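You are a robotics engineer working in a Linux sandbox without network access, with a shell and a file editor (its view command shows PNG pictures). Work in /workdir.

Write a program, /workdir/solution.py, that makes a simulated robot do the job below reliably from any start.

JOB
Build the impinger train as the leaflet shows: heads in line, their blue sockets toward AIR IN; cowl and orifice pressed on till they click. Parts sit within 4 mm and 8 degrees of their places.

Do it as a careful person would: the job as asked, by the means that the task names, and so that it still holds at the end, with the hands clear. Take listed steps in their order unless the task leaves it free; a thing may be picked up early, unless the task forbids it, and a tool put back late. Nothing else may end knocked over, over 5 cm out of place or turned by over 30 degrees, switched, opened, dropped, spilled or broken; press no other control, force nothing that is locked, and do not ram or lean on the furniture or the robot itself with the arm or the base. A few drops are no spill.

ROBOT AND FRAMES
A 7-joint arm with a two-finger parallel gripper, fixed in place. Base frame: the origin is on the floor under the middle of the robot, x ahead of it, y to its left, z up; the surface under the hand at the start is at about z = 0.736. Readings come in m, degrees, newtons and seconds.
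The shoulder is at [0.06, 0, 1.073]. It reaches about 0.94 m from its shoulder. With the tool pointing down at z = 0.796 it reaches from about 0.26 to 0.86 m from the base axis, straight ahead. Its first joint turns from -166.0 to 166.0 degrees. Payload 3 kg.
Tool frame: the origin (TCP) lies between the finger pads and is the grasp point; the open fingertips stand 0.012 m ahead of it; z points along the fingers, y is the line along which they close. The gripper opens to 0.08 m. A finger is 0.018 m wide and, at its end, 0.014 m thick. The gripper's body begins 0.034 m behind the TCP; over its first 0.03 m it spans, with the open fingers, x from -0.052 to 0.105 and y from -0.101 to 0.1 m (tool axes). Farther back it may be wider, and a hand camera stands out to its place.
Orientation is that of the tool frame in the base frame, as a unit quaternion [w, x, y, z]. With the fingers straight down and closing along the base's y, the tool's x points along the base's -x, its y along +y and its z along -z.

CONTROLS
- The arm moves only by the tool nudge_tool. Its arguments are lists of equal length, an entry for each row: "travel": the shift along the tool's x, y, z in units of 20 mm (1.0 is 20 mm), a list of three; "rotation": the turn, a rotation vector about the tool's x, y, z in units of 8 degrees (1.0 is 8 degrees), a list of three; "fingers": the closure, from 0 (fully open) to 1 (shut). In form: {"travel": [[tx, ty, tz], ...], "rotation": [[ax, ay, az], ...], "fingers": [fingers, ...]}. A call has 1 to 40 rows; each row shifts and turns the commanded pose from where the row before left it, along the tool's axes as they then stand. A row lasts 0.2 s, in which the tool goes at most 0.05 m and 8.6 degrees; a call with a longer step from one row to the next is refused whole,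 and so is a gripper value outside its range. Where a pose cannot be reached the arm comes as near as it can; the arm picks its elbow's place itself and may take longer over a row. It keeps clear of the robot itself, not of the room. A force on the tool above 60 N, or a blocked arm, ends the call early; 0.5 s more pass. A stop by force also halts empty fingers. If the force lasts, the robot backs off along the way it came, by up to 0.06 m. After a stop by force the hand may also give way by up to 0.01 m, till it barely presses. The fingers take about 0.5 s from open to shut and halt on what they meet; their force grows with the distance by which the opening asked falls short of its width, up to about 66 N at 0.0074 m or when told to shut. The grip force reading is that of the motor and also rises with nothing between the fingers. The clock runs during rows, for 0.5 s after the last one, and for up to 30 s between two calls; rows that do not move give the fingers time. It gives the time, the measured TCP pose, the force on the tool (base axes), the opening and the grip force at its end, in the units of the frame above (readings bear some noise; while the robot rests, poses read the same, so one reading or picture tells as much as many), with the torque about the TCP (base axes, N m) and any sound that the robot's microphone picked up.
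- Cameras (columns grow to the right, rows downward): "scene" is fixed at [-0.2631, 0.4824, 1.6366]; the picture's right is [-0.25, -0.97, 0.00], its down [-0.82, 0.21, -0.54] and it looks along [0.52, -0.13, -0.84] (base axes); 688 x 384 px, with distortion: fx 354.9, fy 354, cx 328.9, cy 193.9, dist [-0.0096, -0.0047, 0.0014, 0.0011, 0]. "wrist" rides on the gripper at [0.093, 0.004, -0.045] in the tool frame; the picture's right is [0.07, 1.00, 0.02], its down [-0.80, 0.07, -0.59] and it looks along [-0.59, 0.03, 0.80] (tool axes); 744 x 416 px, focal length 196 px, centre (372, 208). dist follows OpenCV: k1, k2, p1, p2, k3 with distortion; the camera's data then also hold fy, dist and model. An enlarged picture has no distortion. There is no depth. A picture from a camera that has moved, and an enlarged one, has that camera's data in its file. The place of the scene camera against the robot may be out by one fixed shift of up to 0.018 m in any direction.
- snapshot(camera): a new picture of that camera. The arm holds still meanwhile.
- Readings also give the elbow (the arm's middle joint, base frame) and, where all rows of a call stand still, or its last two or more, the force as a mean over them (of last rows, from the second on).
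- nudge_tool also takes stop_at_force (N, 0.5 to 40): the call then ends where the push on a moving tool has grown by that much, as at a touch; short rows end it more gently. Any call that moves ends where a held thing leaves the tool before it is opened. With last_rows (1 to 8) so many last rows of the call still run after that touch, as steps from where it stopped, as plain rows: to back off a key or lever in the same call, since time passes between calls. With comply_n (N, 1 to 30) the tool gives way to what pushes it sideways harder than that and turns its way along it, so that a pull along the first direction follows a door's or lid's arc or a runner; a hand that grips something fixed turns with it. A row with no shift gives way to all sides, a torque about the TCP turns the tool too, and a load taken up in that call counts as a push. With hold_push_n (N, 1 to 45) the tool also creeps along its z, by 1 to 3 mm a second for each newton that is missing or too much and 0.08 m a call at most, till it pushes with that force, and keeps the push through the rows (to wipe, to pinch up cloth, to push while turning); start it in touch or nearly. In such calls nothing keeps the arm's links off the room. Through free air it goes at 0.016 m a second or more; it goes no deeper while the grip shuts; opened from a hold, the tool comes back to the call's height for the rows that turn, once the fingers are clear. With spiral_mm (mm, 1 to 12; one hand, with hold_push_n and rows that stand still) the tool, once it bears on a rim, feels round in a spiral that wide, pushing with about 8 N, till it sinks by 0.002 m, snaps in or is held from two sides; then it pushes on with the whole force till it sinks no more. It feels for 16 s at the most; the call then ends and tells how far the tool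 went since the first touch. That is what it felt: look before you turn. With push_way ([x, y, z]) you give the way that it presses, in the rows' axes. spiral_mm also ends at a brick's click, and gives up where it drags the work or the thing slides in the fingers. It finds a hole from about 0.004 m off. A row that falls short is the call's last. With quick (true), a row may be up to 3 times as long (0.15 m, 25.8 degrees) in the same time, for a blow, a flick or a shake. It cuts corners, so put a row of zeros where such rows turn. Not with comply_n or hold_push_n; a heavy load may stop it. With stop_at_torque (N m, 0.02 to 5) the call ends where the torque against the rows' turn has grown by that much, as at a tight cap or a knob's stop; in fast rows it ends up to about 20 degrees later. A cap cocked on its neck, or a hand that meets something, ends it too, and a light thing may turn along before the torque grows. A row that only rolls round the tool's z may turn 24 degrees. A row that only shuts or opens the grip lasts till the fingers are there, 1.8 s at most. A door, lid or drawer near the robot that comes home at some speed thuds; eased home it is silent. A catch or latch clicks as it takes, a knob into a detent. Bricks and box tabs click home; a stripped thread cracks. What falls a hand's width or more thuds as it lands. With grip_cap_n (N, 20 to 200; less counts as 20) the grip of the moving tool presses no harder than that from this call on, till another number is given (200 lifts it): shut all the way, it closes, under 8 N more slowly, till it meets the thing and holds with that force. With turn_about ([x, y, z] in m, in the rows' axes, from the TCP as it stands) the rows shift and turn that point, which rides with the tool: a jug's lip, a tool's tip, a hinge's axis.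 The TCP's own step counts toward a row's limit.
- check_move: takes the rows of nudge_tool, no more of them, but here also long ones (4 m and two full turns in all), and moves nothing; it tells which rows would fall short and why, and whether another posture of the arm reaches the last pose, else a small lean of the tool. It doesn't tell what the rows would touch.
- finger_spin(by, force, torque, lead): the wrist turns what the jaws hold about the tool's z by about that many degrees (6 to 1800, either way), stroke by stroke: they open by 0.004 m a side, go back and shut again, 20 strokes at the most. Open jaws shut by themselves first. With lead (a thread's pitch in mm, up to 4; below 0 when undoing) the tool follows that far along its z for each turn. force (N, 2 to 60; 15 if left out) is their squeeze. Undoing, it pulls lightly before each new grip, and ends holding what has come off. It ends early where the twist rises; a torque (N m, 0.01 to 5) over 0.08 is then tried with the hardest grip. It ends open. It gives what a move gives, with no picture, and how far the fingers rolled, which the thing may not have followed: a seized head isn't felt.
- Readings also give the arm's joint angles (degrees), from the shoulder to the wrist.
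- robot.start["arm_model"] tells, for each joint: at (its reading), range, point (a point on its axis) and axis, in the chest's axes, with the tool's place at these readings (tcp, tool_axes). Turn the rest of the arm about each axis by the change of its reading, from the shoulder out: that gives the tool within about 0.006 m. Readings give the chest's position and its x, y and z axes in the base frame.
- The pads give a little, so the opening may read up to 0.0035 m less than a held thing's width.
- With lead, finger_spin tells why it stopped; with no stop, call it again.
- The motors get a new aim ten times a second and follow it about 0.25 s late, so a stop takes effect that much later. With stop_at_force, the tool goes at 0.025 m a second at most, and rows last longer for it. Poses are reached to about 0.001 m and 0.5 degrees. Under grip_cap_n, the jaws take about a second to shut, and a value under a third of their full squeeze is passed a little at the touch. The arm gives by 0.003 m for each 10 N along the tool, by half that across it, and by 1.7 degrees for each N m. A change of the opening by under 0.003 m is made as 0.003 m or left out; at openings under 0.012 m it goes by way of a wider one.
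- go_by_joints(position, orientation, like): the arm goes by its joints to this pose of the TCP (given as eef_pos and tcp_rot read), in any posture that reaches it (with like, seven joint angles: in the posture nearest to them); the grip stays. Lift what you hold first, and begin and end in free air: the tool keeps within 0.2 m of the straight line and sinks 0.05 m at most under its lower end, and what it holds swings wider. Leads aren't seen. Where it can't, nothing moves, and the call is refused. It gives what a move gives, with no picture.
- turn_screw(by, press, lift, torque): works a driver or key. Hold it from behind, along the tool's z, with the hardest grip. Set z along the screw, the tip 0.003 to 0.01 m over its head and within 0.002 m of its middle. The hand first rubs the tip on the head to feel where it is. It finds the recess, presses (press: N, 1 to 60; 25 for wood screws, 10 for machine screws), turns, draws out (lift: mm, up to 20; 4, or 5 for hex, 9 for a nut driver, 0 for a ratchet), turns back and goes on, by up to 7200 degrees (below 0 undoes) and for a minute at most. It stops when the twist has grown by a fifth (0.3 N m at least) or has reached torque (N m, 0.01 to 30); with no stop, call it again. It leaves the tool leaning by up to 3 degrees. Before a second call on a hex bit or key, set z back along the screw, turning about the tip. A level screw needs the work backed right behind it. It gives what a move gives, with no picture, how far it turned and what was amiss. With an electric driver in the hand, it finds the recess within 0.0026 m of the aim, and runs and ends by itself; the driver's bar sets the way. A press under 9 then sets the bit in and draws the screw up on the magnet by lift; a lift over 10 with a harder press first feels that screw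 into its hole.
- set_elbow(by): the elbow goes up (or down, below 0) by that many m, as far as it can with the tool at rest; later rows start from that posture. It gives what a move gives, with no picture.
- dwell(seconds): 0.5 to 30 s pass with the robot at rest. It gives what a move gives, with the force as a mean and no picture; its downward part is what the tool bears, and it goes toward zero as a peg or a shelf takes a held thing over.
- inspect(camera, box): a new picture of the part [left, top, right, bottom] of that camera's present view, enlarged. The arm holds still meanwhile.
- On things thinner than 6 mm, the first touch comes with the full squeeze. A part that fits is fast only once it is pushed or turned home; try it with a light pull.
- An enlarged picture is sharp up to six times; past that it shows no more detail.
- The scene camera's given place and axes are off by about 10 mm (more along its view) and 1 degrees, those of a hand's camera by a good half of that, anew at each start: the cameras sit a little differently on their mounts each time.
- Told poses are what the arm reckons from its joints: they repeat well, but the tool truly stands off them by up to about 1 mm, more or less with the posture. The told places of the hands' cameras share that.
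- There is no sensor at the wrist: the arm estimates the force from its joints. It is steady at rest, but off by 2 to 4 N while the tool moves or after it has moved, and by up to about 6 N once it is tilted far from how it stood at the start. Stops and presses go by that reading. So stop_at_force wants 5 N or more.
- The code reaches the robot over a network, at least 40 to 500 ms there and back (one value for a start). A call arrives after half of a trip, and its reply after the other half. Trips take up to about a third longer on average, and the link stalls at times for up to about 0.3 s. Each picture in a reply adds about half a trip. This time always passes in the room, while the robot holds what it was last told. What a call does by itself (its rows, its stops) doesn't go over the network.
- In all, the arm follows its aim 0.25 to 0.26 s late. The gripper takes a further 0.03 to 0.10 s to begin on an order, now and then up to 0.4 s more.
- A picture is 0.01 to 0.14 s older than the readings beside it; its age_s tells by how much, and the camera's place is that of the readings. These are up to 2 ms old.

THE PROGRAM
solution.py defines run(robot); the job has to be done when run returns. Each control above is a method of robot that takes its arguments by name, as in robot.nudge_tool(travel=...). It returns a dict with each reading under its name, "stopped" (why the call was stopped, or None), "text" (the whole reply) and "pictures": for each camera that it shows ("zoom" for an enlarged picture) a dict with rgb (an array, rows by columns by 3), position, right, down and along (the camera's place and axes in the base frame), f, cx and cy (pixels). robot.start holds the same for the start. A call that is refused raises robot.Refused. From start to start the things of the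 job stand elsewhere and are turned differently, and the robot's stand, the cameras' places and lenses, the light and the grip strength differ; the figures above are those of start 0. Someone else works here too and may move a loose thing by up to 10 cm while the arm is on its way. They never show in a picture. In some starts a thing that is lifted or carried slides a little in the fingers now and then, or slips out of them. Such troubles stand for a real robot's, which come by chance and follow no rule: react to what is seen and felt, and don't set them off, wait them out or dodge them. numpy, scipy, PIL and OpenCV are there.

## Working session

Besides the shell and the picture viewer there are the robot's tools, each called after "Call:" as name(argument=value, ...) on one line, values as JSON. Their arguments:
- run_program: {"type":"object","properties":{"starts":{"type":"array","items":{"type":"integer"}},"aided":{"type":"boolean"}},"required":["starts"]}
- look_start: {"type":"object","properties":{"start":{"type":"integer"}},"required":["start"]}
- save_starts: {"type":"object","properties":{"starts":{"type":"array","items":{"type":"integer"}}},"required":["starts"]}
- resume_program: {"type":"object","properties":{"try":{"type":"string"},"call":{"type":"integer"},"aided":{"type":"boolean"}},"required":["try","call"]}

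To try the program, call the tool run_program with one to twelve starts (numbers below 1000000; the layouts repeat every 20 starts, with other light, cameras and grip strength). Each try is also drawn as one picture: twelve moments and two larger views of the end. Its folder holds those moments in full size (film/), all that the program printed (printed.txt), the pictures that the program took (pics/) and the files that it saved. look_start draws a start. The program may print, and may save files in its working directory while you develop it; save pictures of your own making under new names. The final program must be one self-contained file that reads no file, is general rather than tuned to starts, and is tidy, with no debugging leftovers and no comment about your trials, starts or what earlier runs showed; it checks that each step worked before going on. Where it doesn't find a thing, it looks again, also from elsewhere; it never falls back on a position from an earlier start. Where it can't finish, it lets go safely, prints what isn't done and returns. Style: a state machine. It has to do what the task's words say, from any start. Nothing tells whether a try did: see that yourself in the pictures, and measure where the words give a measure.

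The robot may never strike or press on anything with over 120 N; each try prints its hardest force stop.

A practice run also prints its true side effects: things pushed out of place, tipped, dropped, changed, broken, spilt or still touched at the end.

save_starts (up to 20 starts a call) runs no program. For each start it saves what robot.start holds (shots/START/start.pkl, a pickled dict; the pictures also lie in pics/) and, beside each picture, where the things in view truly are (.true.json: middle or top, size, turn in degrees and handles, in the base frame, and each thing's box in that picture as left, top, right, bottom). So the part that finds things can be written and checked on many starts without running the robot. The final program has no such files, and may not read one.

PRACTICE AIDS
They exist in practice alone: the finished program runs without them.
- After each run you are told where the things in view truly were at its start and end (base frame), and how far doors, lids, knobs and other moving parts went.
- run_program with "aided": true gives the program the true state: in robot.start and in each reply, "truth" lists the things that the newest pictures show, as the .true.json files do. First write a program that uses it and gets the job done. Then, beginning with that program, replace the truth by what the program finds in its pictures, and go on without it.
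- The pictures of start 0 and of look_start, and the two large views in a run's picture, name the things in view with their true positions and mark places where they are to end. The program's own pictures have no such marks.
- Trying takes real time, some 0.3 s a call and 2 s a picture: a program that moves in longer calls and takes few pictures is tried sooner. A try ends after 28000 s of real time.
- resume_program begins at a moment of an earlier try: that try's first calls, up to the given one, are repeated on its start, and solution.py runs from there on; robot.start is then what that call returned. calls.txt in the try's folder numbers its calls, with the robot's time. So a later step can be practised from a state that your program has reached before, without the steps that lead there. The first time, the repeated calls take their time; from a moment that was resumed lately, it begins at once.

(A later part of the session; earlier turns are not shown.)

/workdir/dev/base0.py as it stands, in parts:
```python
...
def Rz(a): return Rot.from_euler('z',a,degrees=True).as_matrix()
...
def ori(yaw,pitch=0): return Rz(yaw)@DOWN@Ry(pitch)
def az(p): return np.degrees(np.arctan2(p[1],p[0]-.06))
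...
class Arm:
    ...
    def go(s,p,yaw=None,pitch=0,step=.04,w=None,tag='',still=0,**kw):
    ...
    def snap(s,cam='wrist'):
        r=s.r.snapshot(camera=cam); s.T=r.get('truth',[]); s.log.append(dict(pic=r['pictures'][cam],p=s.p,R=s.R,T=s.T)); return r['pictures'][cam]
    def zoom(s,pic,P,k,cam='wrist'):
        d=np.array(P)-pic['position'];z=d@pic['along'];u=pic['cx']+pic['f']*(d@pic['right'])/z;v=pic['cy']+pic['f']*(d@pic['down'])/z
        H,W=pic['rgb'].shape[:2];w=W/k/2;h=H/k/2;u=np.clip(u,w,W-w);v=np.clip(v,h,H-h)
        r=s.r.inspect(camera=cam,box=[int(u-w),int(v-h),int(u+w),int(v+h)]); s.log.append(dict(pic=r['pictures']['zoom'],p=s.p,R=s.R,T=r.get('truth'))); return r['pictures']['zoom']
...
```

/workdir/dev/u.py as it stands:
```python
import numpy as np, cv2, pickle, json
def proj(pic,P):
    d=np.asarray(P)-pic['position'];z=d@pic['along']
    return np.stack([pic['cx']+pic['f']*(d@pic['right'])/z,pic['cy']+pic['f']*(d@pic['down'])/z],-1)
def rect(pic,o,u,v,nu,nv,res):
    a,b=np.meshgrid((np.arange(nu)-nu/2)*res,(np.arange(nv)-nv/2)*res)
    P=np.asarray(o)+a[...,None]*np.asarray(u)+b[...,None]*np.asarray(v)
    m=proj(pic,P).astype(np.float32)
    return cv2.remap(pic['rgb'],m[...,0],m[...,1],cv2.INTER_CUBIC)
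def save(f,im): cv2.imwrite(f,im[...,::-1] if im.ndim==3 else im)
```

```bash
cd /workdir
cat dev/base0.py > solution.py; cat >> solution.py <<'E'
def run(robot):
    import io,contextlib
    buf=io.StringIO()
    with contextlib.redirect_stdout(buf): main(robot)
    open('out.txt','w').write(buf.getvalue())
def main(robot):
    a=Arm(robot); ALL={}
    def upd(T):
        for t in T: ALL[(t['name'],round(t['centre'][0]*50),round(t['centre'][1]*50))]=t
    upd(a.T)
    w=robot.start['pictures']['wrist']; cam=a.R.T@(w['position']-a.p); al=a.R.T@w['along']; tilt=np.degrees(np.arctan2(-al[0],al[2]))
    def shot(tag,box):
        r=robot.inspect(camera='wrist',box=box); upd(r['truth']); a.log.append(dict(tag=tag,pic=r['pictures']['zoom'],p=a.p,R=a.R,T=r['truth'],w=a.last['width'],q=a.last['joint angles']))
    def camto(C,yaw,pitch):
        a.go(np.array(C)-ori(yaw,pitch)@cam,yaw,pitch,still=1)
    a.go([*a.p[:2],1.09])
    for A in (90,60,30,0,-30):
        camto([.06+.5*np.cos(np.radians(A)),.5*np.sin(np.radians(A)),1.17],A,tilt-10)
        shot('sw',[186,0,558,208]); shot('sw',[186,208,558,416])
    g=lambda n:[t for k,t in ALL.items() if k[0]==n]
    if not g('cooling block'):
        B=(np.mean([t['centre'] for t in g('impinger bottle')],0)+g('drying tube')[0]['centre'])/2
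        camto([*B[:2],1.1],az(B),tilt); shot('x',[250,140,494,276])
    if g('cooling block'): B=np.array(g('cooling block')[0]['centre'])
    B[2]=.782
    for dy,pitch,lean in((0,0,30),(0,30,-20),(-90,10,0),(90,10,0),(180,30,-20),(180,0,15)):
        yaw=az(B)+dy; d=Rz(yaw)@[np.sin(np.radians(lean)),0,-np.cos(np.radians(lean))]
        camto(B-d*.33/-d[2],yaw,pitch)
        pic=a.snap(); a.log.pop(); a.zoom(pic,B,1.6); a.log[-1].update(tag='cal',q=a.last['joint angles']); upd(a.T)
    a.go([*B[:2],1.07],az(B),w=.03,still=2); shot('fing',[248,250,496,389])
    P=np.array([*B[:2],.9]); a.go(P+[0,0,.03]); a.go(P,step=.005,tag='fine')
    for k in range(4):
        e=a.p-P; e[2]=.002/.8; a.go(a.cp-.8*e,tag='fine'); print('RES',np.round((a.p-P)[:2]*1e3,1))
    a.go(a.cp,w=0,still=3,tag='grip')
    pickle.dump(dict(log=a.log,T=list(ALL.values())),open('log.pkl','wb'))
E
```

```text
(no output)
```

Call:
run_program(starts=[0,1,2,3,4,5,9,12,14,17], aided=true)

```text
start 0: the program ran to its end; ended at 53 s after 43 calls; force stops 0; side effects: none; picture: runs/007_start0/film.png
truly, at the start (base frame, m): impinger bottle middle [0.035, 0.638, 0.785], turned -21.0 degrees; impinger head middle [0.163, 0.722, 0.81], turned -55.0 degrees; impinger bottle middle [0.108, 0.609, 0.785], turned -69.0 degrees; impinger head middle [0.208, 0.68, 0.81], turned -141.0 degrees; impinger bottle middle [0.158, 0.495, 0.785], turned -7.0 degrees; impinger head middle [0.253, 0.638, 0.81], turned -100.0 degrees; impinger bottle middle [0.19, 0.391, 0.785], turned -22.0 degrees; impinger head middle [0.298, 0.596, 0.81], turned -44.0 degrees; amber link tube middle [0.462, 0.135, 0.765], turned 111.0 degrees; amber link tube middle [0.491, 0.059, 0.765], turned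 111.0 degrees; amber link tube middle [0.52, -0.018, 0.765], turned 111.0 degrees; inlet filter cassette middle [0.527, 0.169, 0.765], turned 2.0 degrees; drying tube middle [0.571, 0.057, 0.78], turned 112.0 degrees; inlet cowl middle [0.527, 0.1, 0.77], turned 146.0 degrees; brass orifice middle [0.592, 0.001, 0.763], turned -156.0 degrees; fittings holder middle [0.525, 0.072, 0.745], turned -69.0 degrees
truly, at the end (base frame, m): impinger bottle middle [0.035, 0.638, 0.785], turned -21.0 degrees; impinger head middle [0.163, 0.722, 0.81], turned -55.0 degrees; impinger bottle middle [0.108, 0.609, 0.785], turned -69.0 degrees; impinger head middle [0.208, 0.68, 0.81], turned -141.0 degrees; impinger bottle middle [0.158, 0.495, 0.785], turned -7.0 degrees; impinger head middle [0.253, 0.638, 0.81], turned -100.0 degrees; impinger bottle middle [0.19, 0.391, 0.785], turned -22.0 degrees; impinger head middle [0.298, 0.596, 0.81], turned -44.0 degrees; amber link tube middle [0.462, 0.135, 0.765], turned 111.0 degrees; amber link tube middle [0.491, 0.059, 0.765], turned 111.0 degrees; amber link tube middle [0.52, -0.018, 0.765], turned 111.0 degrees; inlet filter cassette middle [0.527, 0.169, 0.765], turned 2.0 degrees; inlet cowl middle [0.527, 0.1, 0.77], turned 146.0 degrees; cooling block middle [0.325, 0.363, 0.758], turned -95.0 degrees; impinger head stand middle [0.23, 0.659, 0.785], turned -43.0 degrees; leaflet middle [0.683, 0.496, 0.879], turned -51.0 degrees

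start 1: the program ran to its end; ended at 54 s after 43 calls; force stops 0; side effects: none; picture: runs/007_start1/film.png
truly, at the start (base frame, m): impinger bottle middle [0.355, 0.422, 0.783], turned -83.0 degrees; impinger head middle [0.613, 0.525, 0.809], turned -63.0 degrees; impinger bottle middle [0.432, 0.428, 0.783], turned -108.0 degrees; impinger head middle [0.603, 0.461, 0.809], turned -127.0 degrees; impinger bottle middle [0.345, 0.358, 0.783], turned -48.0 degrees; impinger head middle [0.594, 0.396, 0.809], turned -124.0 degrees; impinger bottle middle [0.441, 0.333, 0.783], turned -66.0 degrees; impinger head middle [0.584, 0.332, 0.809], turned 23.0 degrees; amber link tube middle [0.402, -0.197, 0.762], turned 116.0 degrees; amber link tube middle [0.44, -0.275, 0.762], turned 116.0 degrees; amber link tube middle [0.478, -0.352, 0.762], turned 116.0 degrees; inlet filter cassette middle [0.468, -0.155, 0.762], turned -131.0 degrees; drying tube middle [0.524, -0.269, 0.777], turned 143.0 degrees; inlet cowl middle [0.491, -0.226, 0.767], turned -172.0 degrees; brass orifice middle [0.552, -0.326, 0.76], turned 64.0 degrees; cooling block middle [0.494, 0.064, 0.754], turned -41.0 degrees
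truly, at the end (base frame, m): impinger bottle middle [0.355, 0.422, 0.783], turned -83.0 degrees; impinger bottle middle [0.432, 0.428, 0.783], turned -108.0 degrees; impinger bottle middle [0.345, 0.358, 0.783], turned -48.0 degrees; impinger head middle [0.594, 0.396, 0.809], turned -124.0 degrees; impinger bottle middle [0.441, 0.333, 0.783], turned -66.0 degrees; amber link tube middle [0.402, -0.197, 0.762], turned 116.0 degrees; amber link tube middle [0.44, -0.275, 0.762], turned 116.0 degrees; amber link tube middle [0.478, -0.352, 0.762], turned 116.0 degrees; inlet filter cassette middle [0.468, -0.155, 0.762], turned -131.0 degrees; drying tube middle [0.524, -0.269, 0.777], turned 143.0 degrees; inlet cowl middle [0.491, -0.226, 0.767], turned -172.0 degrees; brass orifice middle [0.552, -0.326, 0.76], turned 64.0 degrees; cooling block middle [0.494, 0.064, 0.754], turned -41.0 degrees; leaflet middle [0.842, 0.071, 0.859], turned -88.0 degrees; fittings holder middle [0.475, -0.257, 0.741], turned -64.0 degrees; impinger head stand middle [0.598, 0.428, 0.783], turned -98.0 degrees

start 2: the program ran to its end; ended at 65 s after 43 calls; force stops 0; side effects: none; picture: runs/007_start2/film.png
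truly, at the start (base frame, m): impinger bottle middle [0.254, 0.622, 0.792], turned -58.0 degrees; impinger head middle [0.25, 0.821, 0.816], turned 107.0 degrees; impinger bottle middle [0.299, 0.547, 0.792], turned -31.0 degrees; impinger head middle [0.275, 0.766, 0.816], turned 37.0 degrees; impinger bottle middle [0.202, 0.4, 0.792], turned -20.0 degrees; impinger head middle [0.3, 0.711, 0.816], turned -76.0 degrees; impinger bottle middle [0.21, 0.543, 0.792], turned -6.0 degrees; impinger head middle [0.325, 0.656, 0.816], turned 111.0 degrees; amber link tube middle [0.498, 0.149, 0.772], turned 131.0 degrees; amber link tube middle [0.551, 0.088, 0.772], turned 131.0 degrees; amber link tube middle [0.603, 0.027, 0.772], turned 131.0 degrees; inlet filter cassette middle [0.548, 0.203, 0.773], turned -13.0 degrees; drying tube middle [0.625, 0.113, 0.787], turned -101.0 degrees; inlet cowl middle [0.584, 0.146, 0.777], turned 61.0 degrees; brass orifice middle [0.664, 0.069, 0.771], turned 124.0 degrees; cooling block middle [0.396, 0.348, 0.765], turned -36.0 degrees
truly, at the end (base frame, m): impinger bottle middle [0.254, 0.622, 0.792], turned -58.0 degrees; impinger head middle [0.25, 0.821, 0.816], turned 107.0 degrees; impinger bottle middle [0.299, 0.547, 0.792], turned -31.0 degrees; impinger head middle [0.275, 0.766, 0.816], turned 37.0 degrees; impinger bottle middle [0.202, 0.4, 0.792], turned -20.0 degrees; impinger head middle [0.3, 0.711, 0.816], turned -76.0 degrees; impinger bottle middle [0.21, 0.543, 0.792], turned -6.0 degrees; impinger head middle [0.325, 0.656, 0.816], turned 111.0 degrees; amber link tube middle [0.498, 0.149, 0.772], turned 131.0 degrees; amber link tube middle [0.551, 0.088, 0.772], turned 131.0 degrees; amber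 link tube middle [0.603, 0.027, 0.772], turned 131.0 degrees; inlet filter cassette middle [0.548, 0.203, 0.773], turned -13.0 degrees; drying tube middle [0.625, 0.113, 0.787], turned -101.0 degrees; inlet cowl middle [0.584, 0.146, 0.777], turned 61.0 degrees; brass orifice middle [0.664, 0.069, 0.771], turned 124.0 degrees; cooling block middle [0.396, 0.348, 0.765], turned -36.0 degrees

start 3: the program ran to its end; ended at 58 s after 43 calls; force stops 0; side effects: none; picture: runs/007_start3/film.png
truly, at the start (base frame, m): impinger bottle middle [0.306, 0.485, 0.784], turned -72.0 degrees; impinger head middle [0.604, 0.465, 0.807], turned 120.0 degrees; impinger bottle middle [0.353, 0.303, 0.784], turned -77.0 degrees; impinger head middle [0.617, 0.408, 0.807], turned 142.0 degrees; impinger bottle middle [0.494, 0.371, 0.784], turned -101.0 degrees; impinger head middle [0.63, 0.351, 0.807], turned -162.0 degrees; impinger bottle middle [0.416, 0.237, 0.784], turned -90.0 degrees; impinger head middle [0.643, 0.294, 0.807], turned -76.0 degrees; amber link tube middle [0.506, -0.06, 0.764], turned 105.0 degrees; amber link tube middle [0.526, -0.136, 0.764], turned -76.0 degrees; amber link tube middle [0.547, -0.211, 0.764], turned 105.0 degrees; inlet filter cassette middle [0.571, -0.034, 0.765], turned 18.0 degrees; drying tube middle [0.602, -0.145, 0.778], turned 102.0 degrees; inlet cowl middle [0.595, -0.103, 0.769], turned 7.0 degrees; brass orifice middle [0.617, -0.2, 0.763], turned -133.0 degrees; cooling block middle [0.523, 0.192, 0.757], turned -76.0 degrees
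truly, at the end (base frame, m): impinger bottle middle [0.306, 0.485, 0.784], turned -72.0 degrees; impinger head middle [0.604, 0.465, 0.807], turned 120.0 degrees; impinger bottle middle [0.353, 0.303, 0.784], turned -77.0 degrees; impinger head middle [0.617, 0.408, 0.807], turned 142.0 degrees; impinger bottle middle [0.494, 0.371, 0.784], turned -101.0 degrees; impinger head middle [0.63, 0.351, 0.807], turned -162.0 degrees; impinger bottle middle [0.416, 0.237, 0.784], turned -90.0 degrees; impinger head middle [0.643, 0.294, 0.807], turned -76.0 degrees; amber link tube middle [0.506, -0.06, 0.764], turned 105.0 degrees; amber link tube middle [0.526, -0.136, 0.764], turned -76.0 degrees; amber link tube middle [0.547, -0.211, 0.764], turned 105.0 degrees; inlet filter cassette middle [0.571, -0.034, 0.765], turned 18.0 degrees; drying tube middle [0.602, -0.145, 0.778], turned 102.0 degrees; inlet cowl middle [0.595, -0.103, 0.769], turned 7.0 degrees; brass orifice middle [0.617, -0.2, 0.763], turned -133.0 degrees; cooling block middle [0.523, 0.192, 0.757], turned -76.0 degrees

start 4: the program ran to its end; ended at 52 s after 45 calls; force stops 0; side effects: none; picture: runs/007_start4/film.png
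truly, at the start (base frame, m): impinger bottle middle [0.303, 0.403, 0.789], turned -76.0 degrees; impinger head middle [0.481, 0.579, 0.811], turned 121.0 degrees; impinger bottle middle [0.279, 0.506, 0.789], turned -85.0 degrees; impinger head middle [0.487, 0.523, 0.811], turned -169.0 degrees; impinger bottle middle [0.324, 0.358, 0.789], turned -63.0 degrees; impinger head middle [0.492, 0.467, 0.811], turned 27.0 degrees; impinger bottle middle [0.42, 0.385, 0.789], turned -52.0 degrees; impinger head middle [0.497, 0.411, 0.811], turned 76.0 degrees; amber link tube middle [0.607, -0.061, 0.77], turned 104.0 degrees; amber link tube middle [0.625, -0.133, 0.77], turned 104.0 degrees; amber link tube middle [0.643, -0.206, 0.77], turned 104.0 degrees; inlet filter cassette middle [0.671, -0.037, 0.77], turned -33.0 degrees; drying tube middle [0.697, -0.145, 0.784], turned -112.0 degrees; inlet cowl middle [0.681, -0.104, 0.775], turned 91.0 degrees; brass orifice middle [0.71, -0.197, 0.769], turned 158.0 degrees; impinger head stand middle [0.489, 0.495, 0.789], turned -85.0 degrees
truly, at the end (base frame, m): impinger bottle middle [0.303, 0.403, 0.789], turned -76.0 degrees; impinger bottle middle [0.279, 0.506, 0.789], turned -85.0 degrees; impinger bottle middle [0.324, 0.358, 0.789], turned -63.0 degrees; impinger head middle [0.492, 0.467, 0.811], turned 27.0 degrees; impinger bottle middle [0.42, 0.385, 0.789], turned -52.0 degrees; amber link tube middle [0.607, -0.061, 0.77], turned 104.0 degrees; amber link tube middle [0.625, -0.133, 0.77], turned 104.0 degrees; amber link tube middle [0.643, -0.206, 0.77], turned 104.0 degrees; inlet filter cassette middle [0.671, -0.037, 0.77], turned -33.0 degrees; drying tube middle [0.697, -0.145, 0.784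], turned -112.0 degrees; inlet cowl middle [0.681, -0.104, 0.775], turned 91.0 degrees; brass orifice middle [0.71, -0.197, 0.769], turned 158.0 degrees; cooling block middle [0.503, 0.118, 0.763], turned -71.0 degrees; leaflet middle [0.795, 0.188, 0.886], turned -79.0 degrees; fittings holder middle [0.658, -0.125, 0.752], turned -76.0 degrees; impinger head stand middle [0.489, 0.495, 0.789], turned -85.0 degrees

start 5: the program ran to its end; ended at 48 s after 43 calls; force stops 0; side effects: none; picture: runs/007_start5/film.png
truly, at the start (base frame, m): impinger bottle middle [0.477, 0.539, 0.796], turned -93.0 degrees; impinger head middle [0.629, 0.489, 0.821], turned 28.0 degrees; impinger bottle middle [0.352, 0.407, 0.796], turned -66.0 degrees; impinger head middle [0.62, 0.428, 0.821], turned 107.0 degrees; impinger bottle middle [0.507, 0.358, 0.796], turned -126.0 degrees; impinger head middle [0.611, 0.366, 0.821], turned 93.0 degrees; impinger bottle middle [0.422, 0.219, 0.796], turned -45.0 degrees; impinger head middle [0.602, 0.305, 0.821], turned -174.0 degrees; amber link tube middle [0.553, -0.171, 0.776], turned 100.0 degrees; amber link tube middle [0.568, -0.252, 0.776], turned 100.0 degrees; amber link tube middle [0.583, -0.334, 0.776], turned 100.0 degrees; inlet filter cassette middle [0.625, -0.149, 0.776], turned -34.0 degrees; drying tube middle [0.647, -0.269, 0.791], turned -179.0 degrees; inlet cowl middle [0.638, -0.219, 0.781], turned -13.0 degrees; brass orifice middle [0.658, -0.328, 0.774], turned -133.0 degrees; cooling block middle [0.492, 0.112, 0.768], turned -115.0 degrees
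truly, at the end (base frame, m): impinger bottle middle [0.477, 0.539, 0.796], turned -93.0 degrees; impinger head middle [0.629, 0.489, 0.821], turned 28.0 degrees; impinger bottle middle [0.352, 0.407, 0.796], turned -66.0 degrees; impinger head middle [0.62, 0.428, 0.821], turned 107.0 degrees; impinger bottle middle [0.507, 0.358, 0.796], turned -126.0 degrees; impinger head middle [0.611, 0.366, 0.821], turned 93.0 degrees; impinger bottle middle [0.422, 0.219, 0.796], turned -45.0 degrees; impinger head middle [0.602, 0.305, 0.821], turned -174.0 degrees; amber link tube middle [0.553, -0.171, 0.776], turned 100.0 degrees; amber link tube middle [0.568, -0.252, 0.776], turned 100.0 degrees; amber link tube middle [0.583, -0.334, 0.776], turned 100.0 degrees; inlet filter cassette middle [0.625, -0.149, 0.776], turned -34.0 degrees; drying tube middle [0.647, -0.269, 0.791], turned -179.0 degrees; inlet cowl middle [0.638, -0.219, 0.781], turned -13.0 degrees; brass orifice middle [0.658, -0.328, 0.774], turned -133.0 degrees; cooling block middle [0.492, 0.112, 0.768], turned -115.0 degrees

start 9: the program ran to its end; ended at 58 s after 43 calls; force stops 0; side effects: none; picture: runs/007_start9/film.png
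truly, at the start (base frame, m): impinger bottle middle [0.026, 0.66, 0.789], turned -84.0 degrees; impinger head middle [0.153, 0.796, 0.814], turned -36.0 degrees; impinger bottle middle [0.091, 0.492, 0.789], turned -26.0 degrees; impinger head middle [0.183, 0.739, 0.814], turned 133.0 degrees; impinger bottle middle [0.16, 0.459, 0.789], turned -55.0 degrees; impinger head middle [0.213, 0.681, 0.814], turned -176.0 degrees; impinger bottle middle [0.161, 0.575, 0.789], turned -18.0 degrees; impinger head middle [0.244, 0.624, 0.814], turned -71.0 degrees; amber link tube middle [0.419, 0.147, 0.767], turned 158.0 degrees; amber link tube middle [0.499, 0.115, 0.767], turned 158.0 degrees; amber link tube middle [0.579, 0.082, 0.767], turned -23.0 degrees; inlet filter cassette middle [0.44, 0.222, 0.767], turned -21.0 degrees; drying tube middle [0.558, 0.175, 0.783], turned -5.0 degrees; inlet cowl middle [0.493, 0.213, 0.772], turned -158.0 degrees; brass orifice middle [0.616, 0.151, 0.765], turned -136.0 degrees; fittings holder middle [0.514, 0.151, 0.746], turned -22.0 degrees
truly, at the end (base frame, m): impinger bottle middle [0.026, 0.66, 0.789], turned -84.0 degrees; impinger head middle [0.153, 0.796, 0.814], turned -36.0 degrees; impinger bottle middle [0.091, 0.492, 0.789], turned -26.0 degrees; impinger head middle [0.183, 0.739, 0.814], turned 133.0 degrees; impinger bottle middle [0.16, 0.459, 0.789], turned -55.0 degrees; impinger head middle [0.213, 0.681, 0.814], turned -176.0 degrees; impinger bottle middle [0.161, 0.575, 0.789], turned -18.0 degrees; impinger head middle [0.244, 0.624, 0.814], turned -71.0 degrees; amber link tube middle [0.419, 0.147, 0.767], turned 158.0 degrees; amber link tube middle [0.499, 0.115, 0.767], turned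 158.0 degrees; amber link tube middle [0.579, 0.082, 0.767], turned -23.0 degrees; inlet filter cassette middle [0.44, 0.222, 0.767], turned -21.0 degrees; drying tube middle [0.558, 0.175, 0.783], turned -5.0 degrees; inlet cowl middle [0.493, 0.213, 0.772], turned -158.0 degrees; brass orifice middle [0.616, 0.151, 0.765], turned -136.0 degrees; cooling block middle [0.381, 0.397, 0.759], turned 12.0 degrees

start 12: the program ran to its end; ended at 52 s after 43 calls; force stops 0; side effects: none; picture: runs/007_start12/film.png
truly, at the start (base frame, m): impinger bottle middle [0.135, 0.724, 0.789], turned -35.0 degrees; impinger head middle [0.196, 0.776, 0.813], turned 172.0 degrees; impinger bottle middle [0.208, 0.458, 0.789], turned -75.0 degrees; impinger head middle [0.241, 0.739, 0.813], turned -135.0 degrees; impinger bottle middle [0.133, 0.522, 0.789], turned -45.0 degrees; impinger head middle [0.287, 0.701, 0.813], turned 110.0 degrees; impinger bottle middle [0.261, 0.563, 0.789], turned -103.0 degrees; impinger head middle [0.333, 0.663, 0.813], turned 62.0 degrees; amber link tube middle [0.555, 0.157, 0.77], turned 171.0 degrees; amber link tube middle [0.633, 0.145, 0.77], turned 171.0 degrees; amber link tube middle [0.711, 0.132, 0.77], turned 171.0 degrees; inlet filter cassette middle [0.559, 0.229, 0.77], turned 116.0 degrees; drying tube middle [0.674, 0.21, 0.784], turned -101.0 degrees; inlet cowl middle [0.595, 0.204, 0.774], turned -108.0 degrees; brass orifice middle [0.73, 0.201, 0.768], turned -47.0 degrees
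truly, at the end (base frame, m): impinger head middle [0.196, 0.776, 0.813], turned 172.0 degrees; impinger bottle middle [0.208, 0.458, 0.789], turned -75.0 degrees; impinger head middle [0.241, 0.739, 0.813], turned -135.0 degrees; impinger bottle middle [0.133, 0.522, 0.789], turned -45.0 degrees; impinger head middle [0.287, 0.701, 0.813], turned 110.0 degrees; impinger bottle middle [0.261, 0.563, 0.789], turned -103.0 degrees; impinger head middle [0.333, 0.663, 0.813], turned 62.0 degrees; amber link tube middle [0.555, 0.157, 0.77], turned 171.0 degrees; amber link tube middle [0.633, 0.145, 0.77], turned 171.0 degrees; amber link tube middle [0.711, 0.132, 0.77], turned 171.0 degrees; inlet filter cassette middle [0.559, 0.229, 0.77], turned 116.0 degrees; drying tube middle [0.674, 0.21, 0.784], turned -101.0 degrees; inlet cowl middle [0.595, 0.204, 0.774], turned -108.0 degrees; brass orifice middle [0.73, 0.201, 0.768], turned -47.0 degrees; cooling block middle [0.43, 0.367, 0.762], turned -4.0 degrees; leaflet middle [0.651, 0.58, 0.868], turned -44.0 degrees

start 14: the program ran to its end; ended at 70 s after 45 calls; force stops 0; side effects: none; picture: runs/007_start14/film.png
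truly, at the start (base frame, m): impinger bottle middle [0.202, 0.485, 0.794], turned -48.0 degrees; impinger head middle [0.291, 0.75, 0.817], turned 15.0 degrees; impinger bottle middle [0.087, 0.5, 0.794], turned -27.0 degrees; impinger head middle [0.305, 0.693, 0.817], turned -165.0 degrees; impinger bottle middle [0.211, 0.4, 0.794], turned -54.0 degrees; impinger head middle [0.32, 0.635, 0.817], turned 50.0 degrees; impinger bottle middle [0.28, 0.39, 0.794], turned -54.0 degrees; impinger head middle [0.335, 0.578, 0.817], turned -62.0 degrees; amber link tube middle [0.584, 0.116, 0.774], turned 116.0 degrees; amber link tube middle [0.619, 0.046, 0.774], turned 118.0 degrees; amber link tube middle [0.654, -0.024, 0.774], turned 116.0 degrees; inlet filter cassette middle [0.643, 0.155, 0.775], turned -79.0 degrees; drying tube middle [0.695, 0.051, 0.788], turned -69.0 degrees; inlet cowl middle [0.657, 0.095, 0.779], turned 176.0 degrees; brass orifice middle [0.72, 0.0, 0.773], turned 38.0 degrees; impinger head stand middle [0.313, 0.664, 0.794], turned -76.0 degrees
truly, at the end (base frame, m): impinger bottle middle [0.202, 0.485, 0.794], turned -48.0 degrees; impinger bottle middle [0.087, 0.5, 0.794], turned -27.0 degrees; impinger bottle middle [0.211, 0.4, 0.794], turned -54.0 degrees; impinger bottle middle [0.28, 0.39, 0.794], turned -54.0 degrees; amber link tube middle [0.584, 0.116, 0.774], turned 116.0 degrees; amber link tube middle [0.619, 0.046, 0.774], turned 118.0 degrees; amber link tube middle [0.654, -0.024, 0.774], turned 116.0 degrees; inlet filter cassette middle [0.643, 0.155, 0.775], turned -79.0 degrees; drying tube middle [0.695, 0.051, 0.788], turned -69.0 degrees; inlet cowl middle [0.657, 0.095, 0.779], turned 176.0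 degrees; brass orifice middle [0.72, 0.0, 0.773], turned 38.0 degrees; cooling block middle [0.448, 0.294, 0.767], turned -2.0 degrees; leaflet middle [0.718, 0.383, 0.873], turned -57.0 degrees; fittings holder middle [0.65, 0.062, 0.755], turned -64.0 degrees; impinger head stand middle [0.313, 0.664, 0.794], turned -76.0 degrees

start 17: the program ran to its end; ended at 47 s after 43 calls; force stops 0; side effects: none; picture: runs/007_start17/film.png
truly, at the start (base frame, m): impinger bottle middle [0.448, 0.57, 0.781], turned -126.0 degrees; impinger head middle [0.592, 0.551, 0.804], turned 77.0 degrees; impinger bottle middle [0.336, 0.296, 0.781], turned -74.0 degrees; impinger head middle [0.611, 0.497, 0.804], turned -72.0 degrees; impinger bottle middle [0.47, 0.444, 0.781], turned -58.0 degrees; impinger head middle [0.63, 0.443, 0.804], turned 108.0 degrees; impinger bottle middle [0.491, 0.317, 0.781], turned -114.0 degrees; impinger head middle [0.649, 0.39, 0.804], turned 156.0 degrees; amber link tube middle [0.601, -0.136, 0.763], turned 103.0 degrees; amber link tube middle [0.618, -0.21, 0.763], turned 103.0 degrees; amber link tube middle [0.636, -0.284, 0.763], turned 103.0 degrees; inlet filter cassette middle [0.666, -0.113, 0.763], turned 20.0 degrees; drying tube middle [0.691, -0.222, 0.776], turned 58.0 degrees; inlet cowl middle [0.688, -0.173, 0.767], turned 52.0 degrees; brass orifice middle [0.704, -0.276, 0.761], turned -42.0 degrees; cooling block middle [0.545, 0.18, 0.756], turned -119.0 degrees
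truly, at the end (base frame, m): impinger bottle middle [0.448, 0.57, 0.781], turned -126.0 degrees; impinger head middle [0.592, 0.551, 0.804], turned 77.0 degrees; impinger bottle middle [0.336, 0.296, 0.781], turned -74.0 degrees; impinger head middle [0.611, 0.497, 0.804], turned -72.0 degrees; impinger bottle middle [0.47, 0.444, 0.781], turned -58.0 degrees; impinger head middle [0.63, 0.443, 0.804], turned 108.0 degrees; impinger bottle middle [0.491, 0.317, 0.781], turned -114.0 degrees; impinger head middle [0.649, 0.39, 0.804], turned 156.0 degrees; amber link tube middle [0.601, -0.136, 0.763], turned 103.0 degrees; amber link tube middle [0.618, -0.21, 0.763], turned 103.0 degrees; amber link tube middle [0.636, -0.284, 0.763], turned 103.0 degrees; inlet filter cassette middle [0.666, -0.113, 0.763], turned 20.0 degrees; drying tube middle [0.691, -0.222, 0.776], turned 58.0 degrees; inlet cowl middle [0.688, -0.173, 0.767], turned 52.0 degrees; brass orifice middle [0.704, -0.276, 0.761], turned -42.0 degrees; cooling block middle [0.545, 0.18, 0.756], turned -119.0 degrees
```

```bash
cd /workdir; for d in runs/007_*; do echo $d $(grep RES $d/out.txt | tr -d 'RES\n') $(grep ^grip $d/out.txt | grep -o ' w .* j7'); grep -E 'short|stopped|reach' $d/out.txt | cut -c1-200; done; python3 - <<'E'
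import sys; sys.path.insert(0,'dev')
from u import *
import glob
rows=[]
for s in (2,5,14):
    D=pickle.load(open(f'runs/007_start{s}/log.pkl','rb'));L=[l for l in D['log'] if l['tag']=='sw']
    rows.append(np.hstack([cv2.resize(np.vstack([L[i]['pic']['rgb'],L[i+1]['pic']['rgb']]),None,fx=.42,fy=.42,interpolation=cv2.INTER_AREA)[::-1,::-1] for i in range(0,10,2)]))
save('tmp/a.png',np.vstack(rows))
for f in sorted(glob.glob('runs/007_*/log.pkl')):
    D=pickle.load(open(f,'rb'))
    print(f[9:17],[(t['size'],t['foot_top_z']) for t in D['T'] if t['name']=='leaflet'],set(t['name'] for t in D['T'])-{'leaflet','amber link tube','brass orifice','cooling block','drying tube','impinger bottle','impinger head','inlet cowl','inlet filter cassette','fittings holder','impinger head stand'})
E
```

```text
runs/007_start0 [9.5 6.2] [0.4 3.9] [-1.3 0.8] [-0.3 0.6] w 0.0 50.3 j7
 t 35.2 p [0.2257 0.2549 1.0326] err [ 8.1 34.4  5.4] [-7.6 -3.8 14.6] F [-0.2, -1.6, 0.7] w 0.08 0.2 j7 -110.1  [('out of reach, approached as far as the arm can', "row 10 (row 10: the arm would meet
runs/007_start1 [15.4 -1.3] [4.2 3.9] [-0.8 2. ] [-1.2 0.1] w 0.0 35.4 j7
 t 36.4 p [0.3547 0.0598 1.0296] err [35.2 24.2  4.7] [-8.9 -4.2 17.1] F [-2.9, 1.5, 1.0] w 0.0799 0.1 j7 -107.2  [('out of reach, approached as far as the arm can', "row 10 (row 10: the arm would mee
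runs/007_start12 [ 2.6 -2.1] [ 0.5 -0.1] [ 0.2 -0.1] [-0.1 0.7] w 0.0 45.8 j7
 t 22.4 p [0.5397 0.4783 1.03  ] err [-13.9 -12.7   3. ] [ 0.1 -2.3 -0.3] F [0.3, 2.0, -0.9] w 0.08 0.1 j7 0.9  [('out of reach, approached as far as the arm can', 'row 7 (row 7: the arm is stretched;
 t 35.3 p [0.297  0.2441 1.0186] err [-9.4  1.1 -8.4] [-3.3  0.6  6.4] F [0.8, 0.6, -0.5] w 0.08 0.0 j7 -124.6  [('out of reach, approached as far as the arm can', 'row 12 (row 12: joint 4 at its end 
runs/007_start14 [ 3.5 -0.1] [1.1 1. ] [ 0.4 -0.5] [0.1 0.7] w 0.0 49.6 j7
 t 48.0 p [0.3161 0.2031 1.0288] err [ 7.3 11.3  1. ] [-3.  -1.2  5.5] F [2.4, -0.4, 0.1] w 0.0801 0.0 j7 -126.7  [('out of reach, approached as far as the arm can', "row 12 (row 12: the arm would mee
runs/007_start17 [ 2.9 -3.1] [ 1. -0.7] [ 0.7 -0.2] [-0.3 0.5] w 0.0 38.5 j7
 t 20.0 p [0.6928 0.2404 1.0264] err [-17.   -6.5   2. ] [ 0.1 -2.4  0.1] F [0.7, 0.3, 1.4] w 0.08 0.1 j7 -0.5  [('out of reach, approached as far as the arm can', 'row 7 (row 7: the arm is stretched;
 t 31.9 p [0.376  0.1199 1.017 ] err [-4.2  6.8 -7.4] [-4.2 -0.   7.6] F [0.0, 0.6, 0.7] w 0.08 0.0 j7 -123.7  [('out of reach, approached as far as the arm can', "row 11 (row 11: the arm would meet t
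runs/007_start2 [4.6 1.7] [1.1 0.4] [0.1 0.9] [ 0.1 -0.4] w 0.0 46.2 j7
 t 44.9 p [0.2752 0.2419 1.0288] err [ 7.6 18.9  1.9] [-4.3 -1.8  7.4] F [0.2, 0.0, -1.1] w 0.0802 0.1 j7 -122.3  [('out of reach, approached as far as the arm can', "row 11 (row 11: the arm would mee
runs/007_start3 [ 1.8 -1. ] [ 0.3 -0.1] [ 0.3 -0.1] [-0.9 0.1] w 0.0 40.4 j7
 t 25.3 p [0.6796 0.2542 1.0328] err [-4.1 -2.  -0. ] [-0.1 -0.5 -0. ] F [-1.9, -1.0, -1.9] w 0.08 0.1 j7 -3.3  [('out of reach, approached as far as the arm can', 'row 8 (row 8: the arm is stretched;
 t 39.6 p [0.3634 0.1319 1.0314] err [ 1.1  4.1 -1.4] [-2.2 -0.4  3.5] F [0.4, 0.0, -0.6] w 0.08 0.0 j7 -129.9  [('out of reach, approached as far as the arm can', "row 12 (row 12: the arm would meet 
runs/007_start4 [11.2 -0.3] [2.2 2. ] [0.5 0.7] [-1. -0.1] w 0.0 28.0 j7
 t 35.4 p [0.3577 0.0925 1.029 ] err [25.7 20.1  3.4] [-7.1 -3.5 13.1] F [0.6, 0.5, 1.0] w 0.0801 0.1 j7 -113.7  [('out of reach, approached as far as the arm can', 'row 11 (row 11: joint 4 at its end
runs/007_start5 [12.5 -0.9] [2.6 3.1] [0.5 1.2] [-1. 0.9] w 0.0 19.8 j7
 t 32.3 p [0.3472 0.0932 1.0334] err [28.3 23.5  5. ] [-7.5 -3.8 15. ] F [1.3, 1.2, -0.1] w 0.08 0.2 j7 -109.6  [('out of reach, approached as far as the arm can', "row 10 (row 10: the arm would meet 
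runs/007_start9 [ 2.4 -1.1] [1.2 0.6] [-0.3 -0.2] [ 0.5 -0.3] w 0.0 35.6 j7
 t 26.4 p [0.4796 0.527  1.0298] err [ -6.9 -10.5   1.6] [ 0.2 -1.4  0.1] F [-0.2, 2.6, -0.1] w 0.08 0.0 j7 3.9  [('out of reach, approached as far as the arm can', 'row 7 (row 7: the arm is stretched
 t 40.3 p [0.2719 0.2604 1.0238] err [-3.6  3.9 -4.4] [-2.9 -0.3  5.8] F [1.6, 1.5, -0.8] w 0.08 0.0 j7 -127.5  [('out of reach, approached as far as the arm can', "row 12 (row 12: the arm would meet 
start0/l [([0.451, 0.207, 0.285], [0.736, 1.021])] set()
start1/l [([0.404, 0.185, 0.255], [0.731, 0.986])] set()
start12/ [([0.4, 0.183, 0.253], [0.742, 0.994])] set()
start14/ [([0.401, 0.184, 0.253], [0.747, 1.0])] set()
start17/ [([0.412, 0.189, 0.26], [0.736, 0.996])] set()
start2/l [([0.43, 0.197, 0.271], [0.744, 1.015])] set()
start3/l [([0.403, 0.185, 0.255], [0.737, 0.991])] set()
start4/l [([0.451, 0.207, 0.285], [0.744, 1.029])] set()
start5/l [([0.407, 0.186, 0.257], [0.746, 1.003])] set()
start9/l [([0.405, 0.186, 0.256], [0.737, 0.992])] set()
```

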